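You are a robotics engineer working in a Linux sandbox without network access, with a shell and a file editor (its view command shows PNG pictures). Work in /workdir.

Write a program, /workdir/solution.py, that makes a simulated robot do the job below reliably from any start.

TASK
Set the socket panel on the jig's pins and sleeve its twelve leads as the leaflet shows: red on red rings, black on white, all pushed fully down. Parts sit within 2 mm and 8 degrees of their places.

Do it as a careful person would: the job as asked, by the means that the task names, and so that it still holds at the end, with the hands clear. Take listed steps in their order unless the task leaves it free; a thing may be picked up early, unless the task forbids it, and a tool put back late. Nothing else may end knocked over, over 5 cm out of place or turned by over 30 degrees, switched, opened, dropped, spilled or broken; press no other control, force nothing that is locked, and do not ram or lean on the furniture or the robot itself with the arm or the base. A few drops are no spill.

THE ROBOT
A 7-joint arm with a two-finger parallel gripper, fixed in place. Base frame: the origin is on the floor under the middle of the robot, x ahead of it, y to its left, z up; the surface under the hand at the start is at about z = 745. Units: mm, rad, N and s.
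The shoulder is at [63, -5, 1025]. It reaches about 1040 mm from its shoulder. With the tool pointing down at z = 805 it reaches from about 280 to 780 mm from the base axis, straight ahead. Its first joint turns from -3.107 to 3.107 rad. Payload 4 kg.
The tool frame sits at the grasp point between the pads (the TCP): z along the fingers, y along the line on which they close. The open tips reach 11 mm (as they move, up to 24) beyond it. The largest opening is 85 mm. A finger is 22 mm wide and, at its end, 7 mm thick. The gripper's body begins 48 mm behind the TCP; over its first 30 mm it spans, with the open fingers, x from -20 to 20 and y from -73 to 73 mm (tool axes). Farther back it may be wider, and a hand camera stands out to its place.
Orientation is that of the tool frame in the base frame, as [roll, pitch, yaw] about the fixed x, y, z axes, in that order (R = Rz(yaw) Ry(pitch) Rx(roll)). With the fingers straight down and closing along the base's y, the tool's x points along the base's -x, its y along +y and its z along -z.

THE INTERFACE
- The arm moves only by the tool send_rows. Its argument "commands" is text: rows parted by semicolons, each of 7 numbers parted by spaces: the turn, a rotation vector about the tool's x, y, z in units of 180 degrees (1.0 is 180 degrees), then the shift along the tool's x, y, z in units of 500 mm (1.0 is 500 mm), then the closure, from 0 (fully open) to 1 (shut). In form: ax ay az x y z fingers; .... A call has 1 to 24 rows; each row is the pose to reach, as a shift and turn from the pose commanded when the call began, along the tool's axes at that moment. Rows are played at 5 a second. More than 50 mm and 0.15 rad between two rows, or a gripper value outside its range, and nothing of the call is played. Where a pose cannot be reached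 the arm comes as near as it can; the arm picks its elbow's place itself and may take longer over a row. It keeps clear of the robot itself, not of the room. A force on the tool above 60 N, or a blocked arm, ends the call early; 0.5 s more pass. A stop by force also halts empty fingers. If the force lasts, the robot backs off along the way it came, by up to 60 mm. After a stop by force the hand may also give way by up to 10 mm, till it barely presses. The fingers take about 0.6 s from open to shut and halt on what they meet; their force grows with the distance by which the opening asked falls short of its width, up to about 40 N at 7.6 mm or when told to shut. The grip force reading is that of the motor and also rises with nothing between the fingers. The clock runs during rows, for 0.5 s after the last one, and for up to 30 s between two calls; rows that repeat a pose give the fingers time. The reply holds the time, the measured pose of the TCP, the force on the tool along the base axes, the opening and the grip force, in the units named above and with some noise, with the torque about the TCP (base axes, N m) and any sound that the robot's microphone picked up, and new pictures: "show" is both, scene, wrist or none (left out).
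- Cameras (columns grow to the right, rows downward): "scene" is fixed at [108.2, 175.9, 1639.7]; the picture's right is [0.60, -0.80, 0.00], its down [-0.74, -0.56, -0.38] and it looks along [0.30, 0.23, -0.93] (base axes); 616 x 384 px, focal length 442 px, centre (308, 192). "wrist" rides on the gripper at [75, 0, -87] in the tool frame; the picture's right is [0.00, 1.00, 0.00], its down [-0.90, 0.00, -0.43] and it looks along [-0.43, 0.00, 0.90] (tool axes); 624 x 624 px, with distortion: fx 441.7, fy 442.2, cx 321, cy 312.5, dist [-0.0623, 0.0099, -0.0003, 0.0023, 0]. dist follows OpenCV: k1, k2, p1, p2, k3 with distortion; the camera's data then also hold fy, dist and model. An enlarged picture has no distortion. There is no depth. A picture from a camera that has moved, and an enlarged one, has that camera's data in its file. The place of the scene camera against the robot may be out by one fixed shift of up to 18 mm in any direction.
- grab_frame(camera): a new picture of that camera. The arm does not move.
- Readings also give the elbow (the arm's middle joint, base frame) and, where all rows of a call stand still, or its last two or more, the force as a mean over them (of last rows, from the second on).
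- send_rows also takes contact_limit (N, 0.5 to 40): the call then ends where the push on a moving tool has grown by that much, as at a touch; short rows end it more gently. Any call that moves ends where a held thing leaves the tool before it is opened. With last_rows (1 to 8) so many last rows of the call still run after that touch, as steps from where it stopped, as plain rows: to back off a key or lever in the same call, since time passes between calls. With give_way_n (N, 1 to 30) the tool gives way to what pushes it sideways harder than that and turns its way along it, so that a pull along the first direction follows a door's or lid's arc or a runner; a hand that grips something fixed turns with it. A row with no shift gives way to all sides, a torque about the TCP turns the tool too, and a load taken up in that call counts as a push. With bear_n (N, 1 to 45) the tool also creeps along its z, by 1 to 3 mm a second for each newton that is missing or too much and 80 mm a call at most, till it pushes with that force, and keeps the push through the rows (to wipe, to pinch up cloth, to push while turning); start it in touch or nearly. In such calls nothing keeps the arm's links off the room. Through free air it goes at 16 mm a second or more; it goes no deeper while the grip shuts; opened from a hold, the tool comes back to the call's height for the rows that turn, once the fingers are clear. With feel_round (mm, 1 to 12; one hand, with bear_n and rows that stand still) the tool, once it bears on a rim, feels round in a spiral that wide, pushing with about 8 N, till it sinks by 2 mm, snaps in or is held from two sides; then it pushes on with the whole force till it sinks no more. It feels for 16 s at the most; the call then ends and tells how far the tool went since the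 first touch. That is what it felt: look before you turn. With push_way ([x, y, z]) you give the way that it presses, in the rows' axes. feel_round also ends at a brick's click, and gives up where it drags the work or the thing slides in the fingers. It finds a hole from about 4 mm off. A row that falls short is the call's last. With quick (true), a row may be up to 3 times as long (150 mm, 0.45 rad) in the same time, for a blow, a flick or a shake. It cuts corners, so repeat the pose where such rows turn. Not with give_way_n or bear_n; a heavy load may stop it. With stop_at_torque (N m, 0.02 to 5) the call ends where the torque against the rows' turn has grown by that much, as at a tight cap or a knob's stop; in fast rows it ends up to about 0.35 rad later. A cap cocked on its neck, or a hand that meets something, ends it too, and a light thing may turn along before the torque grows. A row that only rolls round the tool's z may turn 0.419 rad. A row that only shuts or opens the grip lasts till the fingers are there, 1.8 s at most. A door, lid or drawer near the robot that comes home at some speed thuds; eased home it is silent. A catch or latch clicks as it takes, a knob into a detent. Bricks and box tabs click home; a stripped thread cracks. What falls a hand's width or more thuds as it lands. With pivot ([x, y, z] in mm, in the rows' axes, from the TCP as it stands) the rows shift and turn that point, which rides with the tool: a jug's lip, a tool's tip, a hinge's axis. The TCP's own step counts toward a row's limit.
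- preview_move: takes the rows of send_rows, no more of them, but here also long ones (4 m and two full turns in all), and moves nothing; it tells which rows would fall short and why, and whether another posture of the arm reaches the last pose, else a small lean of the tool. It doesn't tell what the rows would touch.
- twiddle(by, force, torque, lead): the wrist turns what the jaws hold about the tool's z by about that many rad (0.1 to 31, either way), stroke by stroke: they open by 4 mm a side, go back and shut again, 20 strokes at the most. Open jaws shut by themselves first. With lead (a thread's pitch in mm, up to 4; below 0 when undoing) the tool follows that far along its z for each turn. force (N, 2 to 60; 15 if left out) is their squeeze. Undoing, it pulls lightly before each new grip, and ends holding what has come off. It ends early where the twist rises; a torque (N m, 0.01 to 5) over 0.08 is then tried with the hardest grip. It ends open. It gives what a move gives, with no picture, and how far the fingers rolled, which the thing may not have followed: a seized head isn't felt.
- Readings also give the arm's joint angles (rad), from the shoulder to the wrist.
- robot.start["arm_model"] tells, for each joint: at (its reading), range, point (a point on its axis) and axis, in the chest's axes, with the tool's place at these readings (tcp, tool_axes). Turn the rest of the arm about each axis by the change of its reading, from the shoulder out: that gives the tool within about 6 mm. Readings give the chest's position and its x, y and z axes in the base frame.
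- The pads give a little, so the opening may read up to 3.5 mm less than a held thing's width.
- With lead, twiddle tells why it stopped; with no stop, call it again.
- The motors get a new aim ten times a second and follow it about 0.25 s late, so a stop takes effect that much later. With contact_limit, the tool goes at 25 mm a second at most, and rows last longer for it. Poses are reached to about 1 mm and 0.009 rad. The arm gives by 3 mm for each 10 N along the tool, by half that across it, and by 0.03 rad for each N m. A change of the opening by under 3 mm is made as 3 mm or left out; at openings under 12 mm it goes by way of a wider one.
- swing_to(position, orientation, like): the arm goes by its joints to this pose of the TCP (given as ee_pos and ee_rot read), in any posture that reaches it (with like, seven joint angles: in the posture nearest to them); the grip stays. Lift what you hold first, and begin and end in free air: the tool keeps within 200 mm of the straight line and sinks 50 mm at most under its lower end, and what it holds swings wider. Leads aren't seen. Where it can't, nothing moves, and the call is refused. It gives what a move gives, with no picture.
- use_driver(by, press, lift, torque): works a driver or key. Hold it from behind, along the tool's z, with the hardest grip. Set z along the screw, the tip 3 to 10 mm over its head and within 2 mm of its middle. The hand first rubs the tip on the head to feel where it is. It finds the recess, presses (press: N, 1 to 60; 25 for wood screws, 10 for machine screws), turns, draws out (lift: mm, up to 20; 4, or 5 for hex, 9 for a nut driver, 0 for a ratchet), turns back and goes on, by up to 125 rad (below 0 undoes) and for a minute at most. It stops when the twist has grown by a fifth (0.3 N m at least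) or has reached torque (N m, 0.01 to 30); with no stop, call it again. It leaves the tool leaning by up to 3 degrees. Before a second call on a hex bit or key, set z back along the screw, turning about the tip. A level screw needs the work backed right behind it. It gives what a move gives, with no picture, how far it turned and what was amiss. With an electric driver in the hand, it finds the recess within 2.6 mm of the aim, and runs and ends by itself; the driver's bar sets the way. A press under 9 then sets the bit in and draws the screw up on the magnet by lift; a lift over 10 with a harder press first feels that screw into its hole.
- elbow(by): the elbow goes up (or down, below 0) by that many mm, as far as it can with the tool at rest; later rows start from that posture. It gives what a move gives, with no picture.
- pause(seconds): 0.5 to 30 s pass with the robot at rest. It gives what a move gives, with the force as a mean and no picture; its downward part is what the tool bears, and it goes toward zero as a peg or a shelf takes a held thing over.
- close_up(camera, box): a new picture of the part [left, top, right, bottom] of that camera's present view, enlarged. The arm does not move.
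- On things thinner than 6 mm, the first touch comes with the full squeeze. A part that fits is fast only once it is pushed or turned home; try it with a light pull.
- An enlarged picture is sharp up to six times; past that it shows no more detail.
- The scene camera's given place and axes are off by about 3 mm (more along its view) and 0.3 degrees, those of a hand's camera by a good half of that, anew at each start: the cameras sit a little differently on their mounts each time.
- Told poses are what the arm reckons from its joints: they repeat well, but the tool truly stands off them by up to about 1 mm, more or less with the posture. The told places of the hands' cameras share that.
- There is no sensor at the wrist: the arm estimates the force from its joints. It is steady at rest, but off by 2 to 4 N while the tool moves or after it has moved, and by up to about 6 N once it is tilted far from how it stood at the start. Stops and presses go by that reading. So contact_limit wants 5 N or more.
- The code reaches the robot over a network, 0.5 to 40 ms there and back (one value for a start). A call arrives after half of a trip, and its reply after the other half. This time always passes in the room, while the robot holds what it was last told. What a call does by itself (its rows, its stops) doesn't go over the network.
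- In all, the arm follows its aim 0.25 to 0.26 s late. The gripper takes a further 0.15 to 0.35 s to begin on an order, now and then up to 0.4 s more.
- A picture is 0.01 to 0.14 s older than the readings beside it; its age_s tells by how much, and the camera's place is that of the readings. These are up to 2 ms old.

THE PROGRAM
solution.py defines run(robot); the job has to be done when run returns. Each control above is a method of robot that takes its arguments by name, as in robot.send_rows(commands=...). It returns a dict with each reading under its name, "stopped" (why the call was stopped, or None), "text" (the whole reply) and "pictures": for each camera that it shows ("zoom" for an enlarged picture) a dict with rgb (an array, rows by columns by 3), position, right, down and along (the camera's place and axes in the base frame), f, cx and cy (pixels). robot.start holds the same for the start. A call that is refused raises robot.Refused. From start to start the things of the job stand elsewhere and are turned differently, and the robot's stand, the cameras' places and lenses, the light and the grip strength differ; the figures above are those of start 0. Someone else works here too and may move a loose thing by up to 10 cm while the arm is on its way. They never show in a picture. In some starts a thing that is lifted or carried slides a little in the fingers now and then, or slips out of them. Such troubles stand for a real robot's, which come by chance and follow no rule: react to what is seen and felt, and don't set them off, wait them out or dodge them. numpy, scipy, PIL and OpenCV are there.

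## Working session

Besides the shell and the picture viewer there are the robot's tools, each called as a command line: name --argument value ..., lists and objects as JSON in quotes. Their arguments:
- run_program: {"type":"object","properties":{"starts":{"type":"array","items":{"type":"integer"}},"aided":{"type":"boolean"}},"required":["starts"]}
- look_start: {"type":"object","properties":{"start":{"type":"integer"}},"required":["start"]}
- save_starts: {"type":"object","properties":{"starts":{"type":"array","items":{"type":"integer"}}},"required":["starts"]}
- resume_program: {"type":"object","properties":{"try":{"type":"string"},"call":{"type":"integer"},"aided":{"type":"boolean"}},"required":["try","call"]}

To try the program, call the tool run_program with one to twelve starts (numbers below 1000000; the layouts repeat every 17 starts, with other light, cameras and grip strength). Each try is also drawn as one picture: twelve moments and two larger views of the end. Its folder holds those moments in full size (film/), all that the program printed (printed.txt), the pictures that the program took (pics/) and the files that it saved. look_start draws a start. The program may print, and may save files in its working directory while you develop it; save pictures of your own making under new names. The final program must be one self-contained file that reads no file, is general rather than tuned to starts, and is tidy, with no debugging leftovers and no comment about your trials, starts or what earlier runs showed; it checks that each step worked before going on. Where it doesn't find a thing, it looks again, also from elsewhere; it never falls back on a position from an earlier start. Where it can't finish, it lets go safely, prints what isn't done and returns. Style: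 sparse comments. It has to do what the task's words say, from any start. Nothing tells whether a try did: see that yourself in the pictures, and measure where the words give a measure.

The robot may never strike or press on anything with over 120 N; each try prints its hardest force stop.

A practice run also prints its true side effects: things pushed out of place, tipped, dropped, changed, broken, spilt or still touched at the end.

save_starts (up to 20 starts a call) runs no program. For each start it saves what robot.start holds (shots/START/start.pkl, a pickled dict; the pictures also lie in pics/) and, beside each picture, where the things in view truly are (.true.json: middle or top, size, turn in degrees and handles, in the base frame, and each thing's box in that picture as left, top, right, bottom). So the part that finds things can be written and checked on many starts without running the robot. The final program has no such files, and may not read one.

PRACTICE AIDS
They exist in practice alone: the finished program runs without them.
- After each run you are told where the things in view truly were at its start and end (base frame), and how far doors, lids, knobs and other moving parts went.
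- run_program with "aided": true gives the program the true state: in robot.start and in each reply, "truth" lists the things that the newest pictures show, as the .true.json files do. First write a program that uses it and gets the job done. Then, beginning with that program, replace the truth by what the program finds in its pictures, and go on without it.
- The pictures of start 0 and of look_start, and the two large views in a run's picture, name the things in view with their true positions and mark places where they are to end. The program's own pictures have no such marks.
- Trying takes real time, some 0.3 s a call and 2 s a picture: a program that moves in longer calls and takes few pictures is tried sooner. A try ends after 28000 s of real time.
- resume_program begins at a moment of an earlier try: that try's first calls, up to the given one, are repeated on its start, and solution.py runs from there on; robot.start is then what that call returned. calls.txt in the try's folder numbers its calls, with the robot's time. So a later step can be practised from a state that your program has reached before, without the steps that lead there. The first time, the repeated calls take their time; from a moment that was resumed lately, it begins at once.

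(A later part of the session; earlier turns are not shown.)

run_program --starts '[510,511,512,513,514,515,516,517,518,519,520,521]'

```text
start 510: the program ran to its end; ended at 4770 s after 2855 calls; force stops 0; side effects: none; picture: runs/080_start510/film.png
truly, at the start (base frame, mm): twelve-up socket panel middle [390.0, 318.0, 763.0], turned -44.0 degrees; long black sleeve middle [586.0, 421.0, 749.0], turned -177.0 degrees; long black sleeve middle [530.0, 227.0, 749.0], turned -176.0 degrees; long black sleeve middle [297.0, 412.0, 749.0], turned 163.0 degrees; long black sleeve middle [235.0, 464.0, 749.0], turned 23.0 degrees; long black sleeve middle [527.0, 492.0, 749.0], turned 68.0 degrees; long black sleeve middle [519.0, 330.0, 761.0], turned -120.0 degrees; long red sleeve middle [458.0, 494.0, 748.0], turned 78.0 degrees; long red sleeve middle [624.0, 281.0, 748.0], turned -48.0 degrees; long red sleeve middle [465.0, 180.0, 749.0], turned -177.0 degrees; long red sleeve middle [452.0, 338.0, 749.0], turned 109.0 degrees
truly, at the end (base frame, mm): 
Trouble: the arm was stopped: stopped in row 13: the held thing left the tool; the commanded pose is now the measured one.
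Trouble: no black sleeve could be taken.
Trouble: no black sleeve could be taken.
Trouble: no black sleeve could be taken.
Trouble: no black sleeve could be taken.
Trouble: no black sleeve could be taken.
Trouble: no black sleeve could be taken.
Trouble: no black sleeve could be taken.
Not done: 1 leads are bare and 11 sleeves are not pushed home.

start 511: the program ran to its end; ended at 1284 s after 779 calls; force stops 0; side effects: none; picture: runs/080_start511/film.png
truly, at the start (base frame, mm): twelve-up socket panel middle [470.0, 306.0, 763.0], turned -47.0 degrees; long black sleeve middle [540.0, 312.0, 748.0], turned 31.0 degrees; long black sleeve middle [486.0, 543.0, 749.0], turned 2.0 degrees; long black sleeve middle [357.0, 441.0, 749.0], turned -20.0 degrees; long black sleeve middle [345.0, 509.0, 759.0], turned 163.0 degrees; long black sleeve middle [534.0, 421.0, 761.0], turned -141.0 degrees; long black sleeve middle [397.0, 637.0, 749.0], turned 141.0 degrees; long black sleeve middle [467.0, 603.0, 749.0], turned 79.0 degrees; long black sleeve middle [583.0, 222.0, 749.0], turned -5.0 degrees; long red sleeve middle [721.0, 241.0, 759.0], turned 153.0 degrees; long red sleeve middle [598.0, 327.0, 760.0], turned 152.0 degrees; long red sleeve middle [492.0, 405.0, 760.0], turned -150.0 degrees; long red sleeve middle [606.0, 181.0, 749.0], turned -155.0 degrees
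truly, at the end (base frame, mm): twelve-up socket panel middle [568.0, 376.0, 779.0], turned -45.0 degrees; long black sleeve middle [604.0, 358.0, 783.0], turned 60.0 degrees; long black sleeve middle [549.0, 376.0, 783.0], turned -82.0 degrees; long black sleeve middle [568.0, 395.0, 783.0], turned 145.0 degrees; long black sleeve middle [604.0, 321.0, 783.0], turned -88.0 degrees; long black sleeve middle [549.0, 413.0, 783.0], turned -27.0 degrees; long black sleeve middle [513.0, 413.0, 783.0], turned 157.0 degrees; long black sleeve middle [623.0, 339.0, 783.0], turned -130.0 degrees; long black sleeve middle [568.0, 358.0, 783.0], turned 136.0 degrees; long red sleeve middle [586.0, 376.0, 783.0], turned 168.0 degrees; long red sleeve middle [531.0, 431.0, 783.0], turned -137.0 degrees; long red sleeve middle [586.0, 339.0, 783.0], turned 94.0 degrees; long red sleeve middle [531.0, 395.0, 783.0], turned -72.0 degrees; leaflet middle [709.0, 493.0, 878.0], turned -46.0 degrees
Trouble: the arm was stopped: stopped in row 5: the held thing left the tool; the commanded pose is now the measured one.
Trouble: the arm was stopped: stopped in row 15: the held thing left the tool; the commanded pose is now the measured one.

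start 512: the program ran to its end; ended at 941 s after 610 calls; force stops 0; side effects: none; picture: runs/080_start512/film.png
truly, at the start (base frame, mm): twelve-up socket panel middle [540.0, 173.0, 763.0], turned -155.0 degrees; long black sleeve middle [371.0, 552.0, 749.0], turned 98.0 degrees; long black sleeve middle [320.0, 378.0, 749.0], turned 6.0 degrees; long black sleeve middle [165.0, 628.0, 759.0], turned -89.0 degrees; long black sleeve middle [42.0, 572.0, 749.0], turned -97.0 degrees; long black sleeve middle [218.0, 519.0, 759.0], turned -70.0 degrees; long black sleeve middle [331.0, 593.0, 749.0], turned 124.0 degrees; long black sleeve middle [276.0, 527.0, 761.0], turned -61.0 degrees; long red sleeve middle [523.0, 439.0, 749.0], turned 124.0 degrees; long red sleeve middle [341.0, 436.0, 761.0], turned 165.0 degrees; long red sleeve middle [278.0, 402.0, 749.0], turned 166.0 degrees; long red sleeve middle [374.0, 409.0, 760.0], turned 163.0 degrees
truly, at the end (base frame, mm):

start 513: the program ran to its end; ended at 901 s after 568 calls; force stops 0; side effects: none; picture: runs/080_start513/film.png
truly, at the start (base frame, mm): twelve-up socket panel middle [382.0, 601.0, 763.0], turned 129.0 degrees; long black sleeve middle [246.0, 687.0, 749.0], turned 29.0 degrees; long black sleeve middle [350.0, 340.0, 749.0], turned -84.0 degrees; long black sleeve middle [273.0, 352.0, 749.0], turned -172.0 degrees; long black sleeve middle [297.0, 488.0, 758.0], turned 33.0 degrees; long black sleeve middle [209.0, 448.0, 749.0], turned -37.0 degrees; long black sleeve middle [363.0, 301.0, 749.0], turned 5.0 degrees; long red sleeve middle [756.0, 189.0, 749.0], turned -162.0 degrees; long red sleeve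 middle [663.0, 381.0, 749.0], turned -95.0 degrees; long red sleeve middle [361.0, 250.0, 749.0], turned 7.0 degrees
truly, at the end (base frame, mm): twelve-up socket panel middle [461.0, 412.0, 779.0], turned -45.0 degrees; long black sleeve middle [443.0, 412.0, 783.0], turned 139.0 degrees; long black sleeve middle [516.0, 375.0, 783.0], turned 133.0 degrees; long black sleeve middle [461.0, 393.0, 783.0], turned -78.0 degrees; long black sleeve middle [443.0, 448.0, 783.0], turned -46.0 degrees; long black sleeve middle [406.0, 449.0, 783.0], turned -82.0 degrees; long black sleeve middle [498.0, 393.0, 783.0], turned 145.0 degrees; long black sleeve middle [461.0, 430.0, 783.0], turned -40.0 degrees; long black sleeve middle [498.0, 356.0, 783.0], turned -65.0 degrees; long red sleeve middle [480.0, 412.0, 783.0], turned -28.0 degrees; long red sleeve middle [479.0, 375.0, 783.0], turned 134.0 degrees; long red sleeve middle [425.0, 467.0, 783.0], turned 157.0 degrees; long red sleeve middle [424.0, 430.0, 783.0], turned -45.0 degrees; leaflet middle [550.0, 655.0, 878.0], turned -46.0 degrees
Trouble: the arm was stopped: stopped in row 14: the held thing left the tool; the commanded pose is now the measured one.

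start 514: the program ran to its end; ended at 960 s after 635 calls; force stops 0; side effects: none; picture: runs/080_start514/film.png
truly, at the start (base frame, mm): twelve-up socket panel middle [450.0, 243.0, 763.0], turned -46.0 degrees; long black sleeve middle [109.0, 552.0, 749.0], turned 39.0 degrees; long black sleeve middle [243.0, 736.0, 749.0], turned 6.0 degrees; long black sleeve middle [191.0, 658.0, 748.0], turned -18.0 degrees; long black sleeve middle [348.0, 404.0, 749.0], turned 174.0 degrees; long black sleeve middle [175.0, 688.0, 749.0], turned -51.0 degrees; long black sleeve middle [149.0, 559.0, 749.0], turned -8.0 degrees; long black sleeve middle [239.0, 547.0, 759.0], turned -98.0 degrees; long black sleeve middle [379.0, 608.0, 749.0], turned 110.0 degrees; long red sleeve middle [372.0, 373.0, 749.0], turned 45.0 degrees; long red sleeve middle [457.0, 523.0, 749.0], turned 21.0 degrees; long red sleeve middle [411.0, 554.0, 748.0], turned -126.0 degrees; long red sleeve middle [487.0, 122.0, 749.0], turned -27.0 degrees
truly, at the end (base frame, mm): 
Trouble: the arm was stopped: stopped in row 11: the held thing left the tool; the commanded pose is now the measured one.

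start 515: the program ran to its end; ended at 873 s after 559 calls; force stops 0; side effects: none; picture: runs/080_start515/film.png
truly, at the start (base frame, mm): twelve-up socket panel middle [481.0, 209.0, 763.0], turned -16.0 degrees; long black sleeve middle [178.0, 441.0, 749.0], turned 62.0 degrees; long black sleeve middle [384.0, 329.0, 749.0], turned 174.0 degrees; long black sleeve middle [499.0, 414.0, 761.0], turned 177.0 degrees; long black sleeve middle [268.0, 384.0, 749.0], turned 98.0 degrees; long black sleeve middle [438.0, 462.0, 761.0], turned -149.0 degrees; long black sleeve middle [199.0, 464.0, 748.0], turned 24.0 degrees; long black sleeve middle [287.0, 442.0, 749.0], turned 159.0 degrees; long black sleeve middle [313.0, 518.0, 759.0], turned -179.0 degrees; long red sleeve middle [516.0, 481.0, 749.0], turned -155.0 degrees; long red sleeve middle [677.0, 155.0, 749.0], turned 142.0 degrees; long red sleeve middle [371.0, 505.0, 748.0], turned -160.0 degrees; long red sleeve middle [640.0, 387.0, 749.0], turned 116.0 degrees
truly, at the end (base frame, mm):

start 516: the program ran to its end; ended at 992 s after 629 calls; force stops 0; side effects: none; picture: runs/080_start516/film.png
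truly, at the start (base frame, mm): twelve-up socket panel middle [384.0, 446.0, 763.0], turned -42.0 degrees; long black sleeve middle [256.0, 503.0, 749.0], turned -6.0 degrees; long black sleeve middle [474.0, 460.0, 749.0], turned -170.0 degrees; long black sleeve middle [547.0, 273.0, 749.0], turned 174.0 degrees; long black sleeve middle [360.0, 375.0, 749.0], turned 25.0 degrees; long black sleeve middle [483.0, 508.0, 761.0], turned -59.0 degrees; long black sleeve middle [367.0, 563.0, 759.0], turned 70.0 degrees; long black sleeve middle [523.0, 476.0, 761.0], turned 90.0 degrees; long black sleeve middle [570.0, 425.0, 760.0], turned 171.0 degrees; long red sleeve middle [518.0, 315.0, 749.0], turned -141.0 degrees; long red sleeve middle [545.0, 348.0, 749.0], turned 62.0 degrees; long red sleeve middle [695.0, 390.0, 749.0], turned -97.0 degrees; long red sleeve middle [572.0, 480.0, 761.0], turned -110.0 degrees
truly, at the end (base frame, mm):

start 517: the program ran to its end; ended at 1178 s after 737 calls; force stops 0; side effects: none; picture: runs/080_start517/film.png
truly, at the start (base frame, mm): twelve-up socket panel middle [347.0, 300.0, 763.0], turned -55.0 degrees; long black sleeve middle [244.0, 422.0, 749.0], turned -63.0 degrees; long black sleeve middle [353.0, 549.0, 759.0], turned 82.0 degrees; long black sleeve middle [256.0, 509.0, 749.0], turned 97.0 degrees; long black sleeve middle [270.0, 459.0, 749.0], turned -44.0 degrees; long black sleeve middle [398.0, 381.0, 749.0], turned -154.0 degrees; long black sleeve middle [175.0, 482.0, 749.0], turned -103.0 degrees; long black sleeve middle [307.0, 545.0, 759.0], turned 24.0 degrees; long black sleeve middle [603.0, 301.0, 748.0], turned -59.0 degrees; long red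 sleeve middle [523.0, 432.0, 749.0], turned 54.0 degrees; long red sleeve middle [419.0, 345.0, 749.0], turned 14.0 degrees; long red sleeve middle [618.0, 212.0, 759.0], turned -160.0 degrees; long red sleeve middle [520.0, 341.0, 761.0], turned -120.0 degrees; leaflet middle [587.0, 594.0, 878.0], turned -33.0 degrees
truly, at the end (base frame, mm): twelve-up socket panel middle [497.0, 376.0, 779.0], turned -45.0 degrees; long black sleeve middle [497.0, 358.0, 783.0], turned 139.0 degrees; long black sleeve middle [442.0, 413.0, 783.0], turned 137.0 degrees; long black sleeve middle [552.0, 339.0, 783.0], turned 108.0 degrees; long black sleeve middle [534.0, 321.0, 783.0], turned -90.0 degrees; long black sleeve middle [479.0, 413.0, 783.0], turned 144.0 degrees; long black sleeve middle [479.0, 376.0, 783.0], turned -180.0 degrees; long black sleeve middle [534.0, 358.0, 783.0], turned 118.0 degrees; long black sleeve middle [497.0, 395.0, 783.0], turned 172.0 degrees; long red sleeve middle [515.0, 376.0, 783.0], turned 156.0 degrees; long red sleeve middle [460.0, 395.0, 783.0], turned 140.0 degrees; long red sleeve middle [460.0, 431.0, 783.0], turned 132.0 degrees; long red sleeve middle [515.0, 339.0, 783.0], turned 62.0 degrees; leaflet middle [587.0, 594.0, 878.0], turned -33.0 degrees
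Trouble: the arm was stopped: stopped in row 6: the held thing left the tool; the commanded pose is now the measured one.
Trouble: the arm was stopped: stopped in row 9: the held thing left the tool; the commanded pose is now the measured one.
Trouble: the arm was stopped: stopped in row 1: the held thing left the tool; the commanded pose is now the measured one.

start 518: the program ran to its end; ended at 934 s after 587 calls; force stops 0; side effects: none; picture: runs/080_start518/film.png
truly, at the start (base frame, mm): twelve-up socket panel middle [310.0, 354.0, 763.0], turned 151.0 degrees; long black sleeve middle [352.0, 613.0, 749.0], turned -10.0 degrees; long black sleeve middle [309.0, 464.0, 749.0], turned 88.0 degrees; long black sleeve middle [329.0, 491.0, 761.0], turned -152.0 degrees; long black sleeve middle [427.0, 361.0, 748.0], turned -114.0 degrees; long black sleeve middle [379.0, 389.0, 749.0], turned 119.0 degrees; long black sleeve middle [510.0, 414.0, 761.0], turned -56.0 degrees; long black sleeve middle [319.0, 760.0, 749.0], turned -132.0 degrees; long black sleeve middle [282.0, 740.0, 749.0], turned -116.0 degrees; long red sleeve middle [570.0, 400.0, 749.0], turned 79.0 degrees; long red sleeve middle [642.0, 301.0, 749.0], turned 137.0 degrees; long red sleeve middle [433.0, 234.0, 749.0], turned -59.0 degrees; long red sleeve middle [722.0, 278.0, 749.0], turned -99.0 degrees
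truly, at the end (base frame, mm):

start 519: the program ran to its end; ended at 1016 s after 652 calls; force stops 0; side effects: none; picture: runs/080_start519/film.png
truly, at the start (base frame, mm): twelve-up socket panel middle [338.0, 333.0, 763.0], turned -55.0 degrees; long black sleeve middle [356.0, 477.0, 761.0], turned 47.0 degrees; long black sleeve middle [408.0, 554.0, 749.0], turned -171.0 degrees; long black sleeve middle [366.0, 624.0, 749.0], turned 127.0 degrees; long black sleeve middle [392.0, 461.0, 761.0], turned 156.0 degrees; long black sleeve middle [381.0, 582.0, 749.0], turned -140.0 degrees; long black sleeve middle [205.0, 494.0, 749.0], turned 167.0 degrees; long black sleeve middle [422.0, 525.0, 748.0], turned -72.0 degrees; long red sleeve middle [289.0, 464.0, 749.0], turned -99.0 degrees; long red sleeve middle [630.0, 304.0, 748.0], turned 21.0 degrees; long red sleeve middle [418.0, 339.0, 749.0], turned -125.0 degrees; long red sleeve middle [478.0, 474.0, 749.0], turned -135.0 degrees
truly, at the end (base frame, mm): 
Trouble: a sleeve is not seen on its lead.

start 520: the program ran to its end; ended at 930 s after 591 calls; force stops 0; side effects: none; picture: runs/080_start520/film.png
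truly, at the start (base frame, mm): twelve-up socket panel middle [452.0, 385.0, 763.0], turned 89.0 degrees; long black sleeve middle [246.0, 602.0, 749.0], turned -15.0 degrees; long black sleeve middle [328.0, 510.0, 749.0], turned 77.0 degrees; long black sleeve middle [598.0, 528.0, 749.0], turned -108.0 degrees; long black sleeve middle [617.0, 286.0, 749.0], turned -92.0 degrees; long black sleeve middle [476.0, 627.0, 749.0], turned -106.0 degrees; long black sleeve middle [569.0, 586.0, 749.0], turned 137.0 degrees; long black sleeve middle [345.0, 470.0, 748.0], turned -161.0 degrees; long red sleeve middle [565.0, 502.0, 760.0], turned -70.0 degrees; long red sleeve middle [580.0, 230.0, 749.0], turned 161.0 degrees; long red sleeve middle [559.0, 257.0, 749.0], turned 117.0 degrees; long red sleeve middle [651.0, 157.0, 749.0], turned -169.0 degrees
truly, at the end (base frame, mm): twelve-up socket panel middle [567.0, 447.0, 779.0], turned -45.0 degrees; long black sleeve middle [604.0, 392.0, 783.0], turned -135.0 degrees; long black sleeve middle [549.0, 484.0, 783.0], turned -98.0 degrees; long black sleeve middle [604.0, 429.0, 783.0], turned 128.0 degrees; long black sleeve middle [549.0, 447.0, 783.0], turned -82.0 degrees; long black sleeve middle [622.0, 411.0, 783.0], turned 121.0 degrees; long black sleeve middle [567.0, 429.0, 783.0], turned -63.0 degrees; long black sleeve middle [512.0, 484.0, 783.0], turned -180.0 degrees; long black sleeve middle [567.0, 466.0, 783.0], turned -97.0 degrees; long red sleeve middle [585.0, 447.0, 783.0], turned -116.0 degrees; long red sleeve middle [530.0, 466.0, 783.0], turned -83.0 degrees; long red sleeve middle [530.0, 503.0, 783.0], turned -177.0 degrees; long red sleeve middle [585.0, 411.0, 783.0],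 turned -83.0 degrees; leaflet middle [637.0, 693.0, 878.0], turned -45.0 degrees
Trouble: the arm was stopped: stopped in row 5: the held thing left the tool; the commanded pose is now the measured one.

start 521: the program ran to its end; ended at 984 s after 638 calls; force stops 0; side effects: none; picture: runs/080_start521/film.png
truly, at the start (base frame, mm): twelve-up socket panel middle [476.0, 383.0, 763.0], turned -44.0 degrees; long black sleeve middle [297.0, 518.0, 749.0], turned 121.0 degrees; long black sleeve middle [346.0, 505.0, 749.0], turned -151.0 degrees; long black sleeve middle [247.0, 610.0, 749.0], turned 57.0 degrees; long black sleeve middle [481.0, 453.0, 749.0], turned -156.0 degrees; long black sleeve middle [429.0, 677.0, 749.0], turned -160.0 degrees; long black sleeve middle [435.0, 558.0, 759.0], turned 82.0 degrees; long black sleeve middle [717.0, 385.0, 749.0], turned -157.0 degrees; long black sleeve middle [526.0, 241.0, 749.0], turned -7.0 degrees; long red sleeve middle [609.0, 214.0, 749.0], turned -6.0 degrees; long red sleeve middle [610.0, 297.0, 749.0], turned -27.0 degrees; long red sleeve middle [547.0, 489.0, 761.0], turned 131.0 degrees; long red sleeve middle [685.0, 247.0, 759.0], turned 57.0 degrees
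truly, at the end (base frame, mm): 
Trouble: the arm was stopped: stopped in row 6: the held thing left the tool; the commanded pose is now the measured one.
Trouble: the arm was stopped: stopped in row 6: the held thing left the tool; the commanded pose is now the measured one.
```

View /workdir/runs/080_start510/film.png

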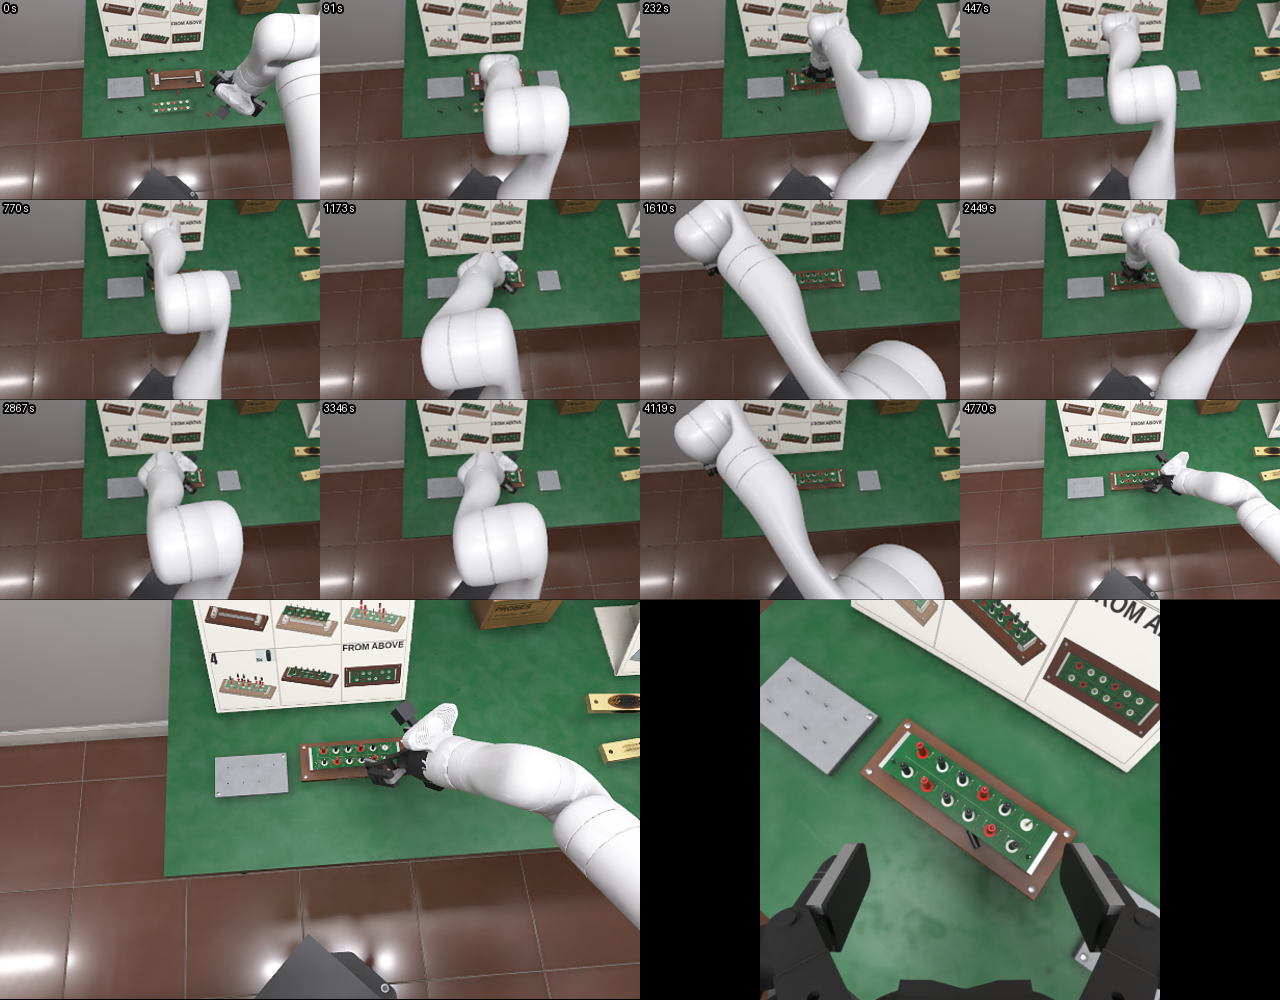

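```bash
cd /workdir && ls runs/080_start510 && ls runs/080_start510/pics | wc -l && grep -n "left the tool" runs/080_start510/calls.txt | head; head -3 runs/080_start510/calls.txt | cut -c1-300; cat src/g_plan.py
```

```text
calls.txt
film
film.png
pics
printed.txt
solution.py
1106
1 1.2 s send_rows
2 6.0 s send_rows
3 6.0 s grab_frame

# ---------------------------------------------------------------- planning

PICK_TILT, MOUNT_TILT, PICK_LEAD = rad(-30), rad(60), 6.5
HOVER, SHOVE_OPENING, SWEEP_OPENING = 60.0, 71, 64.5
TIP = np.array([0, 0, fingertip(0)])
HELD = TIP + [11 - 7.3, 0, 0]
MOUTH = HELD + SLEEVE_LENGTH / 2 * np.array([-np.cos(PICK_TILT), 0, -np.sin(PICK_TILT)])
PRESS_POINT = TIP + [12.3, 0, 0]
TIGHT, SNUG, ROOMY = 0.6, 1.2, 3.5


class Grasp:
    """A way to take a thing: the hand's turn and tilt, and where its lowest point goes beside the thing's middle."""

    def __init__(self, turn, tilt, ahead, aside, width, spare, depth, worth=0.0):
        self.turn, self.tilt, self.ahead, self.aside, self.depth, self.worth = turn, tilt, ahead, aside, depth, worth
        self.width, self.opening, self.margin = round(width), round(width + spare, 1), spare / 2 - abs(aside)
        self.shut = 0
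        self.ready = (tilt, ahead, width) == (PICK_TILT, PICK_LEAD, 2 * SLEEVE_RADIUS)

    def hand(self, place):
        heading = place[3] + self.turn
        point = place[:3] + self.ahead * direction(heading) + self.aside * direction(heading + np.pi / 2)
        low = [-11 * np.sign(self.tilt), 0, fingertip(self.width)]
        return hand_at(point - [0, 0, self.depth], low, heading, self.tilt)


def sleeve_grasps():
    """Across the sleeve, by its ends, or askew; only the first kind holds it ready for a lead."""
    askew = (15, -15, 78, -78, 66, -66, 30, -30, 45, -45, 55, -55)
    ways = [(0, PICK_TILT, PICK_LEAD, 2.0)]
    ways += [(0, rad(tilt), ahead, 0) for tilt, ahead in ((0, 0), (0, 7), (0, -7), (0, 12), (0, -12), (30, -2), (-30, 2))]
    ways += [(90, rad(tilt), ahead, 0) for tilt, ahead in ((0, 0), (0, 4), (0, -4), (25, -2), (-25, 2), (40, -1), (0, 7), (0, -7))]
    ways += [(0, 0, ahead, -0.3) for ahead in (16, -16)] + [(90, 0, ahead, -0.6) for ahead in (9, -9)]
    ways += [(turn, 0, ahead, -0.6) for turn in askew for ahead in (0, 4.5, -4.5)]
    steep = (40, -0.5), (52, 1), (25, -2), (-25, 2), (60, 1.5)
    ways += [(turn, rad(tilt), ahead, -0.3) for turn in (0, 90) for tilt, ahead in steep]
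    ways += [(turn, rad(8), ahead, -0.8) for ahead in (-7, -3, 1) for turn in (0, 90, *askew) if ahead < 0 or abs(turn) < 40]
    ways += [(90, rad(8), -18, -1)]
    ways += [(turn, rad(tilt), ahead, -1.1 - 0.1 * i) for i, turn in enumerate(askew[:8]) for tilt, ahead in steep]
    for (turn, tilt, ahead, worth), (spare, aside), flip in itertools.product(
            ways, ((9, 0), (5.5, 0), (5.5, 1.3), (5.5, -1.3), (5.5, 2), (5.5, -2)), (0, np.pi)):
        width = SLEEVE_LENGTH * abs(np.sin(rad(turn))) + 2 * SLEEVE_RADIUS * np.cos(rad(turn))
        yield Grasp(rad(turn) + flip, tilt, ahead, aside, width, spare, SLEEVE_RADIUS - 0.5, worth)


def upright_grasps():
    for ahead, turn, spare in itertools.product((0, 6, -6), range(0, 360, 15), (9, 5.5)):
        yield Grasp(rad(turn), 0, ahead, 0, 2 * SLEEVE_RADIUS, spare, SLEEVE_LENGTH / 2 - 0.5)


def panel_grasps(panel):
    sag = PANEL_SIZE[1] / 2 * abs(np.sin(panel[5]))
    for share, tilt, ahead, depth, spare, turn in itertools.product(
            (1, 0.7, 0.4) if sag else (1,), (0, rad(15), rad(-15)), (0, 13, -13, 26, -26, 39, -39, 52, -52),
            (5.5, 3.5), (14, 6), (0, np.pi)):
        depth += share * sag + 8 * abs(tilt) - ahead * np.cos(turn) * np.sin(panel[4])
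        yield Grasp(turn, tilt, ahead - 11 * np.sign(tilt), 0, PANEL_SIZE[1], spare, depth)


def panel_load(panel, grasp):
    """The held panel's lower outline in the tool's axes."""
    hand, outline = grasp.hand(panel), corners(PANEL_SIZE, z=-PANEL_HEIGHT)
    points = np.linspace(outline, np.roll(outline, 1, axis=0), 12).reshape(-1, 3)
    return (to_world(panel, points) - hand[:3]) @ tool_axes(hand)


def hand_gap(world, columns, place, opening, load=()):
    """How much room the hand has, apart from the fingertips."""
    points = tool_point(place, np.vstack([hand_points(opening), *load]))
    return min(gap(columns, points), points[:, 2].min() - TABLE, world.tall_gap(points) - 8)


def usable(arm, world, columns, place, opening, lift=HOVER, beside=(12, 2)):
    """Whether the arm gets to a place, with so much room beside tall things for the hand and for the fingers."""
    hand, fingers = (tool_point(place, points) for points in (hand_points(opening), finger_points(opening, opening, 6)))
    return (world.tall_gap(hand) > beside[0] and world.tall_gap(fingers) > beside[1]
            and min(gap(columns, hand), hand[:, 2].min() - TABLE) > 4
            and min(arm.posture(place)[1], arm.posture(place + UP * lift)[1]) > 0.1)


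def plan_grasp(arm, world, thing, place, grasps, failed=()):
    """The first of the grasps with room to spare, else the one with the most."""
    def rank(grasp):
        if grasp.margin < TIGHT:
            return -np.inf
        repeats = sum((grasp.turn, grasp.tilt, grasp.ahead) == (other.turn, other.tilt, other.ahead) for other in failed if other)
        return min(grasp.margin, 2 * SNUG) + min(grasp.worth, 4 * (grasp.margin - SNUG)) - 1.5 * repeats
    columns = world.columns(without=thing)
    tall = columns[columns[:, 5] > place[2] + 15]
    beside = np.maximum(np.subtract((5, 2), 1.5 * failed.count(None)), (1, -6))  # at last the fingers may brush the leaflet
    best, best_rank, fits = None, -np.inf, {}
    for grasp in grasps:
        way = grasp.turn, grasp.tilt, grasp.ahead
        if rank(grasp) > best_rank and fits.get(way, True):
            hand = grasp.hand(place)
            higher = columns[columns[:, 5] > place[2] - grasp.depth]
            grasp.margin = min(grasp.margin, gap(higher, tool_point(hand, finger_points(grasp.opening, grasp.width)), 5))
            if rank(grasp) > best_rank and gap(tall, tool_point(hand, finger_points(grasp.opening, 0)), 5) < TIGHT:
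                # if the thing turns, the fingers must not shut on what stands between them
                grasp.shut, grasp.worth = (grasp.width - 4) * (grasp.width > 12), grasp.worth - 1
                grasp.margin = min(grasp.margin, gap(tall, tool_point(hand, finger_points(grasp.opening, grasp.shut)), 5))
            if rank(grasp) > best_rank:
                fits[way] = usable(arm, world, columns, hand, grasp.opening, beside=beside)
                if fits[way] and not usable(arm, world, columns, hand, grasp.opening):
                    grasp.worth = min(grasp.worth, 0) - 0.4
                if fits[way] and rank(grasp) > best_rank:
                    best, best_rank = grasp, rank(grasp)
    return best


def free_places(arm, world, grasp, near, z):
    """Places on the bare table where the hand can put a thing down, the handiest first."""
    columns, home = world.columns(), to_world(world.jig, [0, -90, 0])
    spots = Grid(world.jig, 400, 20).points(TABLE + 1).reshape(-1, 3)
    for spot in sorted(spots, key=lambda spot: apart(spot, near) + 2 * apart(spot, home)):
        if world.on_table(spot, 60) and gap(columns, spot[None], 50) > 36 and world.tall_gap(spot[None]) > 50:
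            for turn in (0, 0.8, -0.8, 1.6, -1.6, 2.4, -2.4, 3.1):
                place = np.r_[spot[:2], z, near[3] + turn, 0]
                if usable(arm, world, columns, grasp.hand(place), grasp.opening):
                    yield place


def plan_sleeve_spot(arm, world, grasp, near):
    """A place to lay a held sleeve, from which it can be taken ready for a lead."""
    for place in free_places(arm, world, grasp, near, TABLE + SLEEVE_RADIUS):
        if plan_grasp(arm, world, None, place, [other for other in sleeve_grasps() if other.ready and other.margin > ROOMY]):
            return place
    raise Trouble('there is no free place to lay a sleeve')


def plan_panel_spot(arm, world, grasp, near):
    columns = world.columns()
    if near[2] > TABLE + PANEL_HEIGHT:  # it lay on something
        columns = np.r_[columns, [[*near[:2], near[3], *np.divide(PANEL_SIZE, 2), near[2]]]]
    under = np.array([[x, y, -PANEL_HEIGHT] for x in range(-90, 91, 10) for y in range(-40, 41, 10) if abs(x) < 30 or abs(y) < 35])
    for place in free_places(arm, world, grasp, near, TABLE + PANEL_HEIGHT):
        points = to_world(place, under)
        if gap(columns, points) > 8 and world.tall_gap(points) > 20 and all(world.on_table(point, 25) for point in points):
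            return place
    raise Trouble('there is no free place to set the panel down')


def plan_roll(arm, world, sleeve):
    """Where shut fingertips bear on a wedged sleeve, and the shift of theirs that rolls it out the farthest."""
    columns = world.columns(without=sleeve)
    place, tip = sleeve.place, np.array([0, 0, fingertip(0)])
    top = place[:3] + [0, 0, SLEEVE_RADIUS]
    walls, higher = columns[columns[:, 5] > place[2]], columns[columns[:, 5] > top[2] + 0.5]
    options = []
    for way in (direction(place[3] + np.pi / 2), direction(place[3] - np.pi / 2)):
        openness = []
        for distance in range(16):
            points = centre_line(place, 3) + distance * way
            gaps = [gap(walls, point[None]) for point in points]
            if world.floor(points[1], -3) != world.floor(place) or (distance and min(gaps) < min(least, 4) - 0.3):
                break
            least = min(gaps) if not distance else least
            openness.append(np.mean(gaps))
        for turn, ahead, aside in itertools.product(np.arange(12) * np.pi / 6, np.arange(-9, 9.1, 1.5), (0, 3, -3, 6, -6)):
            hand = hand_at(top + ahead * way + aside * direction(place[3]), tip, place[3] + turn, 0)
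            under = top - np.arange(-1, 17)[:, None, None] * way + [[2], [-2]] * direction(place[3])
            covered = (np.abs(to_local(hand, under)[..., :2]) < (11, 7)).all(axis=(1, 2))
            distance = min(np.argmin(np.r_[covered, False]) - 2, len(openness) - 1)
            if distance > 0:
                options.append((openness[distance] - openness[0] - 0.1 * abs(aside), hand, np.r_[2 * distance * way, 0, 0]))
    for gain, hand, shift in sorted(options, key=lambda option: -option[0]):
        if (gain > 0.3 and all(gap(higher, tool_point(hand + k * shift - UP * 0.3, finger_points(0, 0)), 5) > 0.9 for k in (0, 0.5, 1))
                and usable(arm, world, columns, hand, 0) and usable(arm, world, columns, hand + shift, 0)):
            return hand, shift
    return None


def plan_sweeps(arm, world, sleeve):
    """Where one finger goes behind a sleeve that is between the leads, and its shift that pushes it out."""
    columns, fingers = world.columns(without=sleeve), finger_points(SWEEP_OPENING, SWEEP_OPENING)
    low = np.r_[sleeve.place[:2], world.panel[2] + 2]
    higher, fingers = columns[columns[:, 5] > low[2]], fingers[fingers[:, 2] > fingertip(SWEEP_OPENING) - 8]
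    plans = []
    for heading, end in zip(world.panel[3] + np.arange(4) * np.pi / 2, (79, 21.5, 79, 21.5)):
        way, across = direction(heading), direction(heading + np.pi / 2)
        half = SLEEVE_RADIUS * way if sleeve.upright else SLEEVE_LENGTH / 2 * direction(sleeve.place[3])
        rear = min(low - half, low + half, key=lambda point: point @ way)
        slant, along = abs(unit(half) @ across), (low - world.panel[:3]) @ way
        if slant > 0.6 and end - along > 13:  # lying across, it would jam between the next two leads
            end = 0 if end < PANEL_SIZE[1] and along > -17 else along
        distance = end + 2 - along
        if distance < 4:
            continue
        options = []
        for aside, side, turn in itertools.product(np.arange(-6, 6.1, 1), (1, -1), (0, np.pi)):
            point = rear - (13 + SLEEVE_RADIUS * slant) * way + (aside + side * (SWEEP_OPENING / 2 + 3.5)) * across
            hand = hand_at(point, [0, 0, fingertip(SWEEP_OPENING)], heading + turn, 0)
            room = min(gap(higher, tool_point(hand, fingers) + step * way, 2.5) for step in np.linspace(0, distance, 12))
            if room > 1 and usable(arm, world, columns, hand, SWEEP_OPENING):
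                options.append((room - 0.3 * abs(aside) - 6 * slant - 0.02 * distance, hand, np.r_[distance * way, 0, 0]))
        plans += sorted(options, key=lambda option: -option[0])[:1]
    return [plan[1:] for plan in sorted(plans, key=lambda plan: -plan[0])]


def plan_shove(arm, world):
    """Where the parted fingers stand beside a row of leads, and their shift that slides the panel into the open."""
    panel, columns = world.panel, world.columns(without=world.panel)
    outline = to_world(panel, rectangle(PANEL_SIZE, z=-PANEL_HEIGHT)[:, 0])
    options = []
    for side, turn in itertools.product((1, -1), (np.pi / 2, -np.pi / 2)):
        hand = hand_at(to_world(panel, [0, -28 * side, 8]), [0, 0, fingertip(SHOVE_OPENING)], panel[3] + turn, 0)
        shift = np.r_[33 * side * direction(panel[3] + np.pi / 2), 0, 0]
        room = min(gap(columns[columns[:, 4] > 20], outline + shift[:3], 60), world.tall_gap(outline + shift[:3]))
        if (room > 0 and gap(columns, tool_point(hand, finger_points(SHOVE_OPENING, SHOVE_OPENING))) > 1
                and all(usable(arm, world, columns, place, SHOVE_OPENING) for place in (hand, hand + shift))):
            options.append((room, hand, shift))
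    if not options:
        raise Trouble('the panel cannot be got at')
    return max(options, key=lambda option: option[0])[1:]


def plan_righting(arm, world, panel):
    """The way of the shut fingertips that rolls a toppled panel, by a long edge, back towards its sockets."""
    edges, place = [], panel
    while place[5] > rad(75):
        edges.append(to_world(place, [0, PANEL_SIZE[1] / 2, 0]))
        pivot, turn = lowest_point(place), Rotation.from_rotvec(-0.1 * direction(panel[3]))
        place = np.r_[pivot + turn.apply(place[:3] - pivot), place[3:5], place[5] - 0.1]
    ahead, columns = direction(panel[3] + np.pi / 2), world.columns()
    tips = np.array([edges[0] - 8 * ahead, *edges]) - 11 * ahead - [0, 0, 5]
    paths = [[hand_at(tip, TIP, panel[3] + turn, 0) for tip in tips] for turn in (np.pi / 2, -np.pi / 2)]
    return [path for path in paths if usable(arm, world, columns, path[0], 0) and usable(arm, world, columns, path[-1], 0)]


def routes(arm, world, goal, load):
    """Ways to a place that keep the hand and its load clear, the lowest and shortest first.

    The hand turns far only while it is upright, since the wrist may else flip over.
    """
    def room(place):
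        return hand_gap(world, columns, place, arm.opening, [finger_points(arm.opening, arm.opening, 6), *load])
    columns, start, goal = world.columns(), arm.aim, arm.unwrapped(goal)
    least = min(12, room(start) - 1, room(goal) - 1)
    azimuth = min((arm.azimuth(start) + arm.azimuth(goal)) / 2, MAST_AZIMUTH - 0.5)
    upright = abs(goal[3] - start[3]) > 0.5 and np.abs([start[4], goal[4]]).max() > 0.1
    for rise, radius in sorted(itertools.product((0, 30, 70, 130, 220), (0, 560, 440)), key=lambda way: way[0] + 80 * bool(way[1])):
        z = min(start[2], goal[2]) + rise
        first, last = (np.r_[place[:2], max(z, place[2]), place[3:]] for place in (start, goal)) if rise else (start, goal)
        if radius:
            middle = [np.r_[arm.shoulder[:2] + radius * direction(azimuth)[:2], max(z, TABLE + 110)]] * 2
        else:
            middle = [first[:3] + share * (last - first)[:3] for share in (0.25, 0.75)]
        turning = [np.r_[middle[0], start[3], 0], np.r_[middle[1], goal[3], 0]] if upright or radius else []
        stops = [start, first, *turning, last, goal]
        path = [place for a, b in zip(stops, stops[1:]) if np.abs(b - a).max() > 1e-6 for place in line(a, b)] or [goal]
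        if all(room(place) > least and arm.posture(place)[1] > 0 for place in path[:-1]):
            yield path


def plan_looks(arm, world, point, height, leans):
    """Places from which the camera is aimed at a point, those with the first lean and easy joints first."""
    columns, options = world.columns(), []
    for (rank, lean), higher, turn in itertools.product(enumerate(leans), (0, 50), (0, 0.7, -0.7, 1.4, -1.4)):
        heading = arm.azimuth(point) + turn
        eye = point[:3] + (height + higher) * ([0, 0, 1] - np.tan(lean) * direction(heading))
        place = hand_at(eye, arm.lens.centre, heading, rad(25) + lean)
        room = arm.posture(place)[1]
        if room > 0.15:
            options.append((rank + higher / 100 + 0.1 * abs(turn) - min(room, 0.5), place))
    places = (place for _, place in sorted(options, key=lambda option: option[0]))
    return list(itertools.islice((place for place in places if hand_gap(world, columns, place, OPEN) > 12), 6))


def free_depth(columns, hand):
    """How far the hand can bring a sleeve down a lead before the fingers come near another."""
    return next((depth for depth in (8, 7, 6, 5, 4) if gap(columns, tool_point(hand - UP * depth, finger_points(12, 7))) > 0.9), 0)


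def plan_mount(arm, world, lead):
    """Places from which the held sleeve and the lead are both seen, headed so that the sleeve can go on deep."""
    columns, tip = world.columns(), lead + [0, 0, LEAD_HEIGHT]
    options = []
    for heading in world.panel[3] + rad(np.arange(0, 360, 7.5)):
        aside = direction(heading + np.pi / 2)
        shift = 13 * aside * np.sign(aside @ (world.panel[:3] - lead)) - 45 * direction(heading) + [0, 0, 12]
        hand, waiting = (hand_at(point, MOUTH, heading, MOUNT_TILT) for point in (tip, tip + shift))
        room = min(arm.posture(hand)[1], arm.posture(waiting)[1], 0.5)
        depth = free_depth(columns, hand) if room > 0.1 else 0
        if depth:
            options.append((room + 0.04 * depth - 0.01 * abs(arm.unwrapped(hand)[3] - arm.aim[3]), hand - UP * depth, waiting))
    chosen = []
    for _, hand, waiting in sorted(options, key=lambda option: -option[0]):
        if (len(chosen) < 4 and all(abs(wrap(hand[3] - other[3])) > 0.3 for other in chosen)
                and usable(arm, world, columns, hand, 12, 20) and usable(arm, world, columns, waiting, 12, 20)):
            chosen.append(waiting)
    return chosen
```

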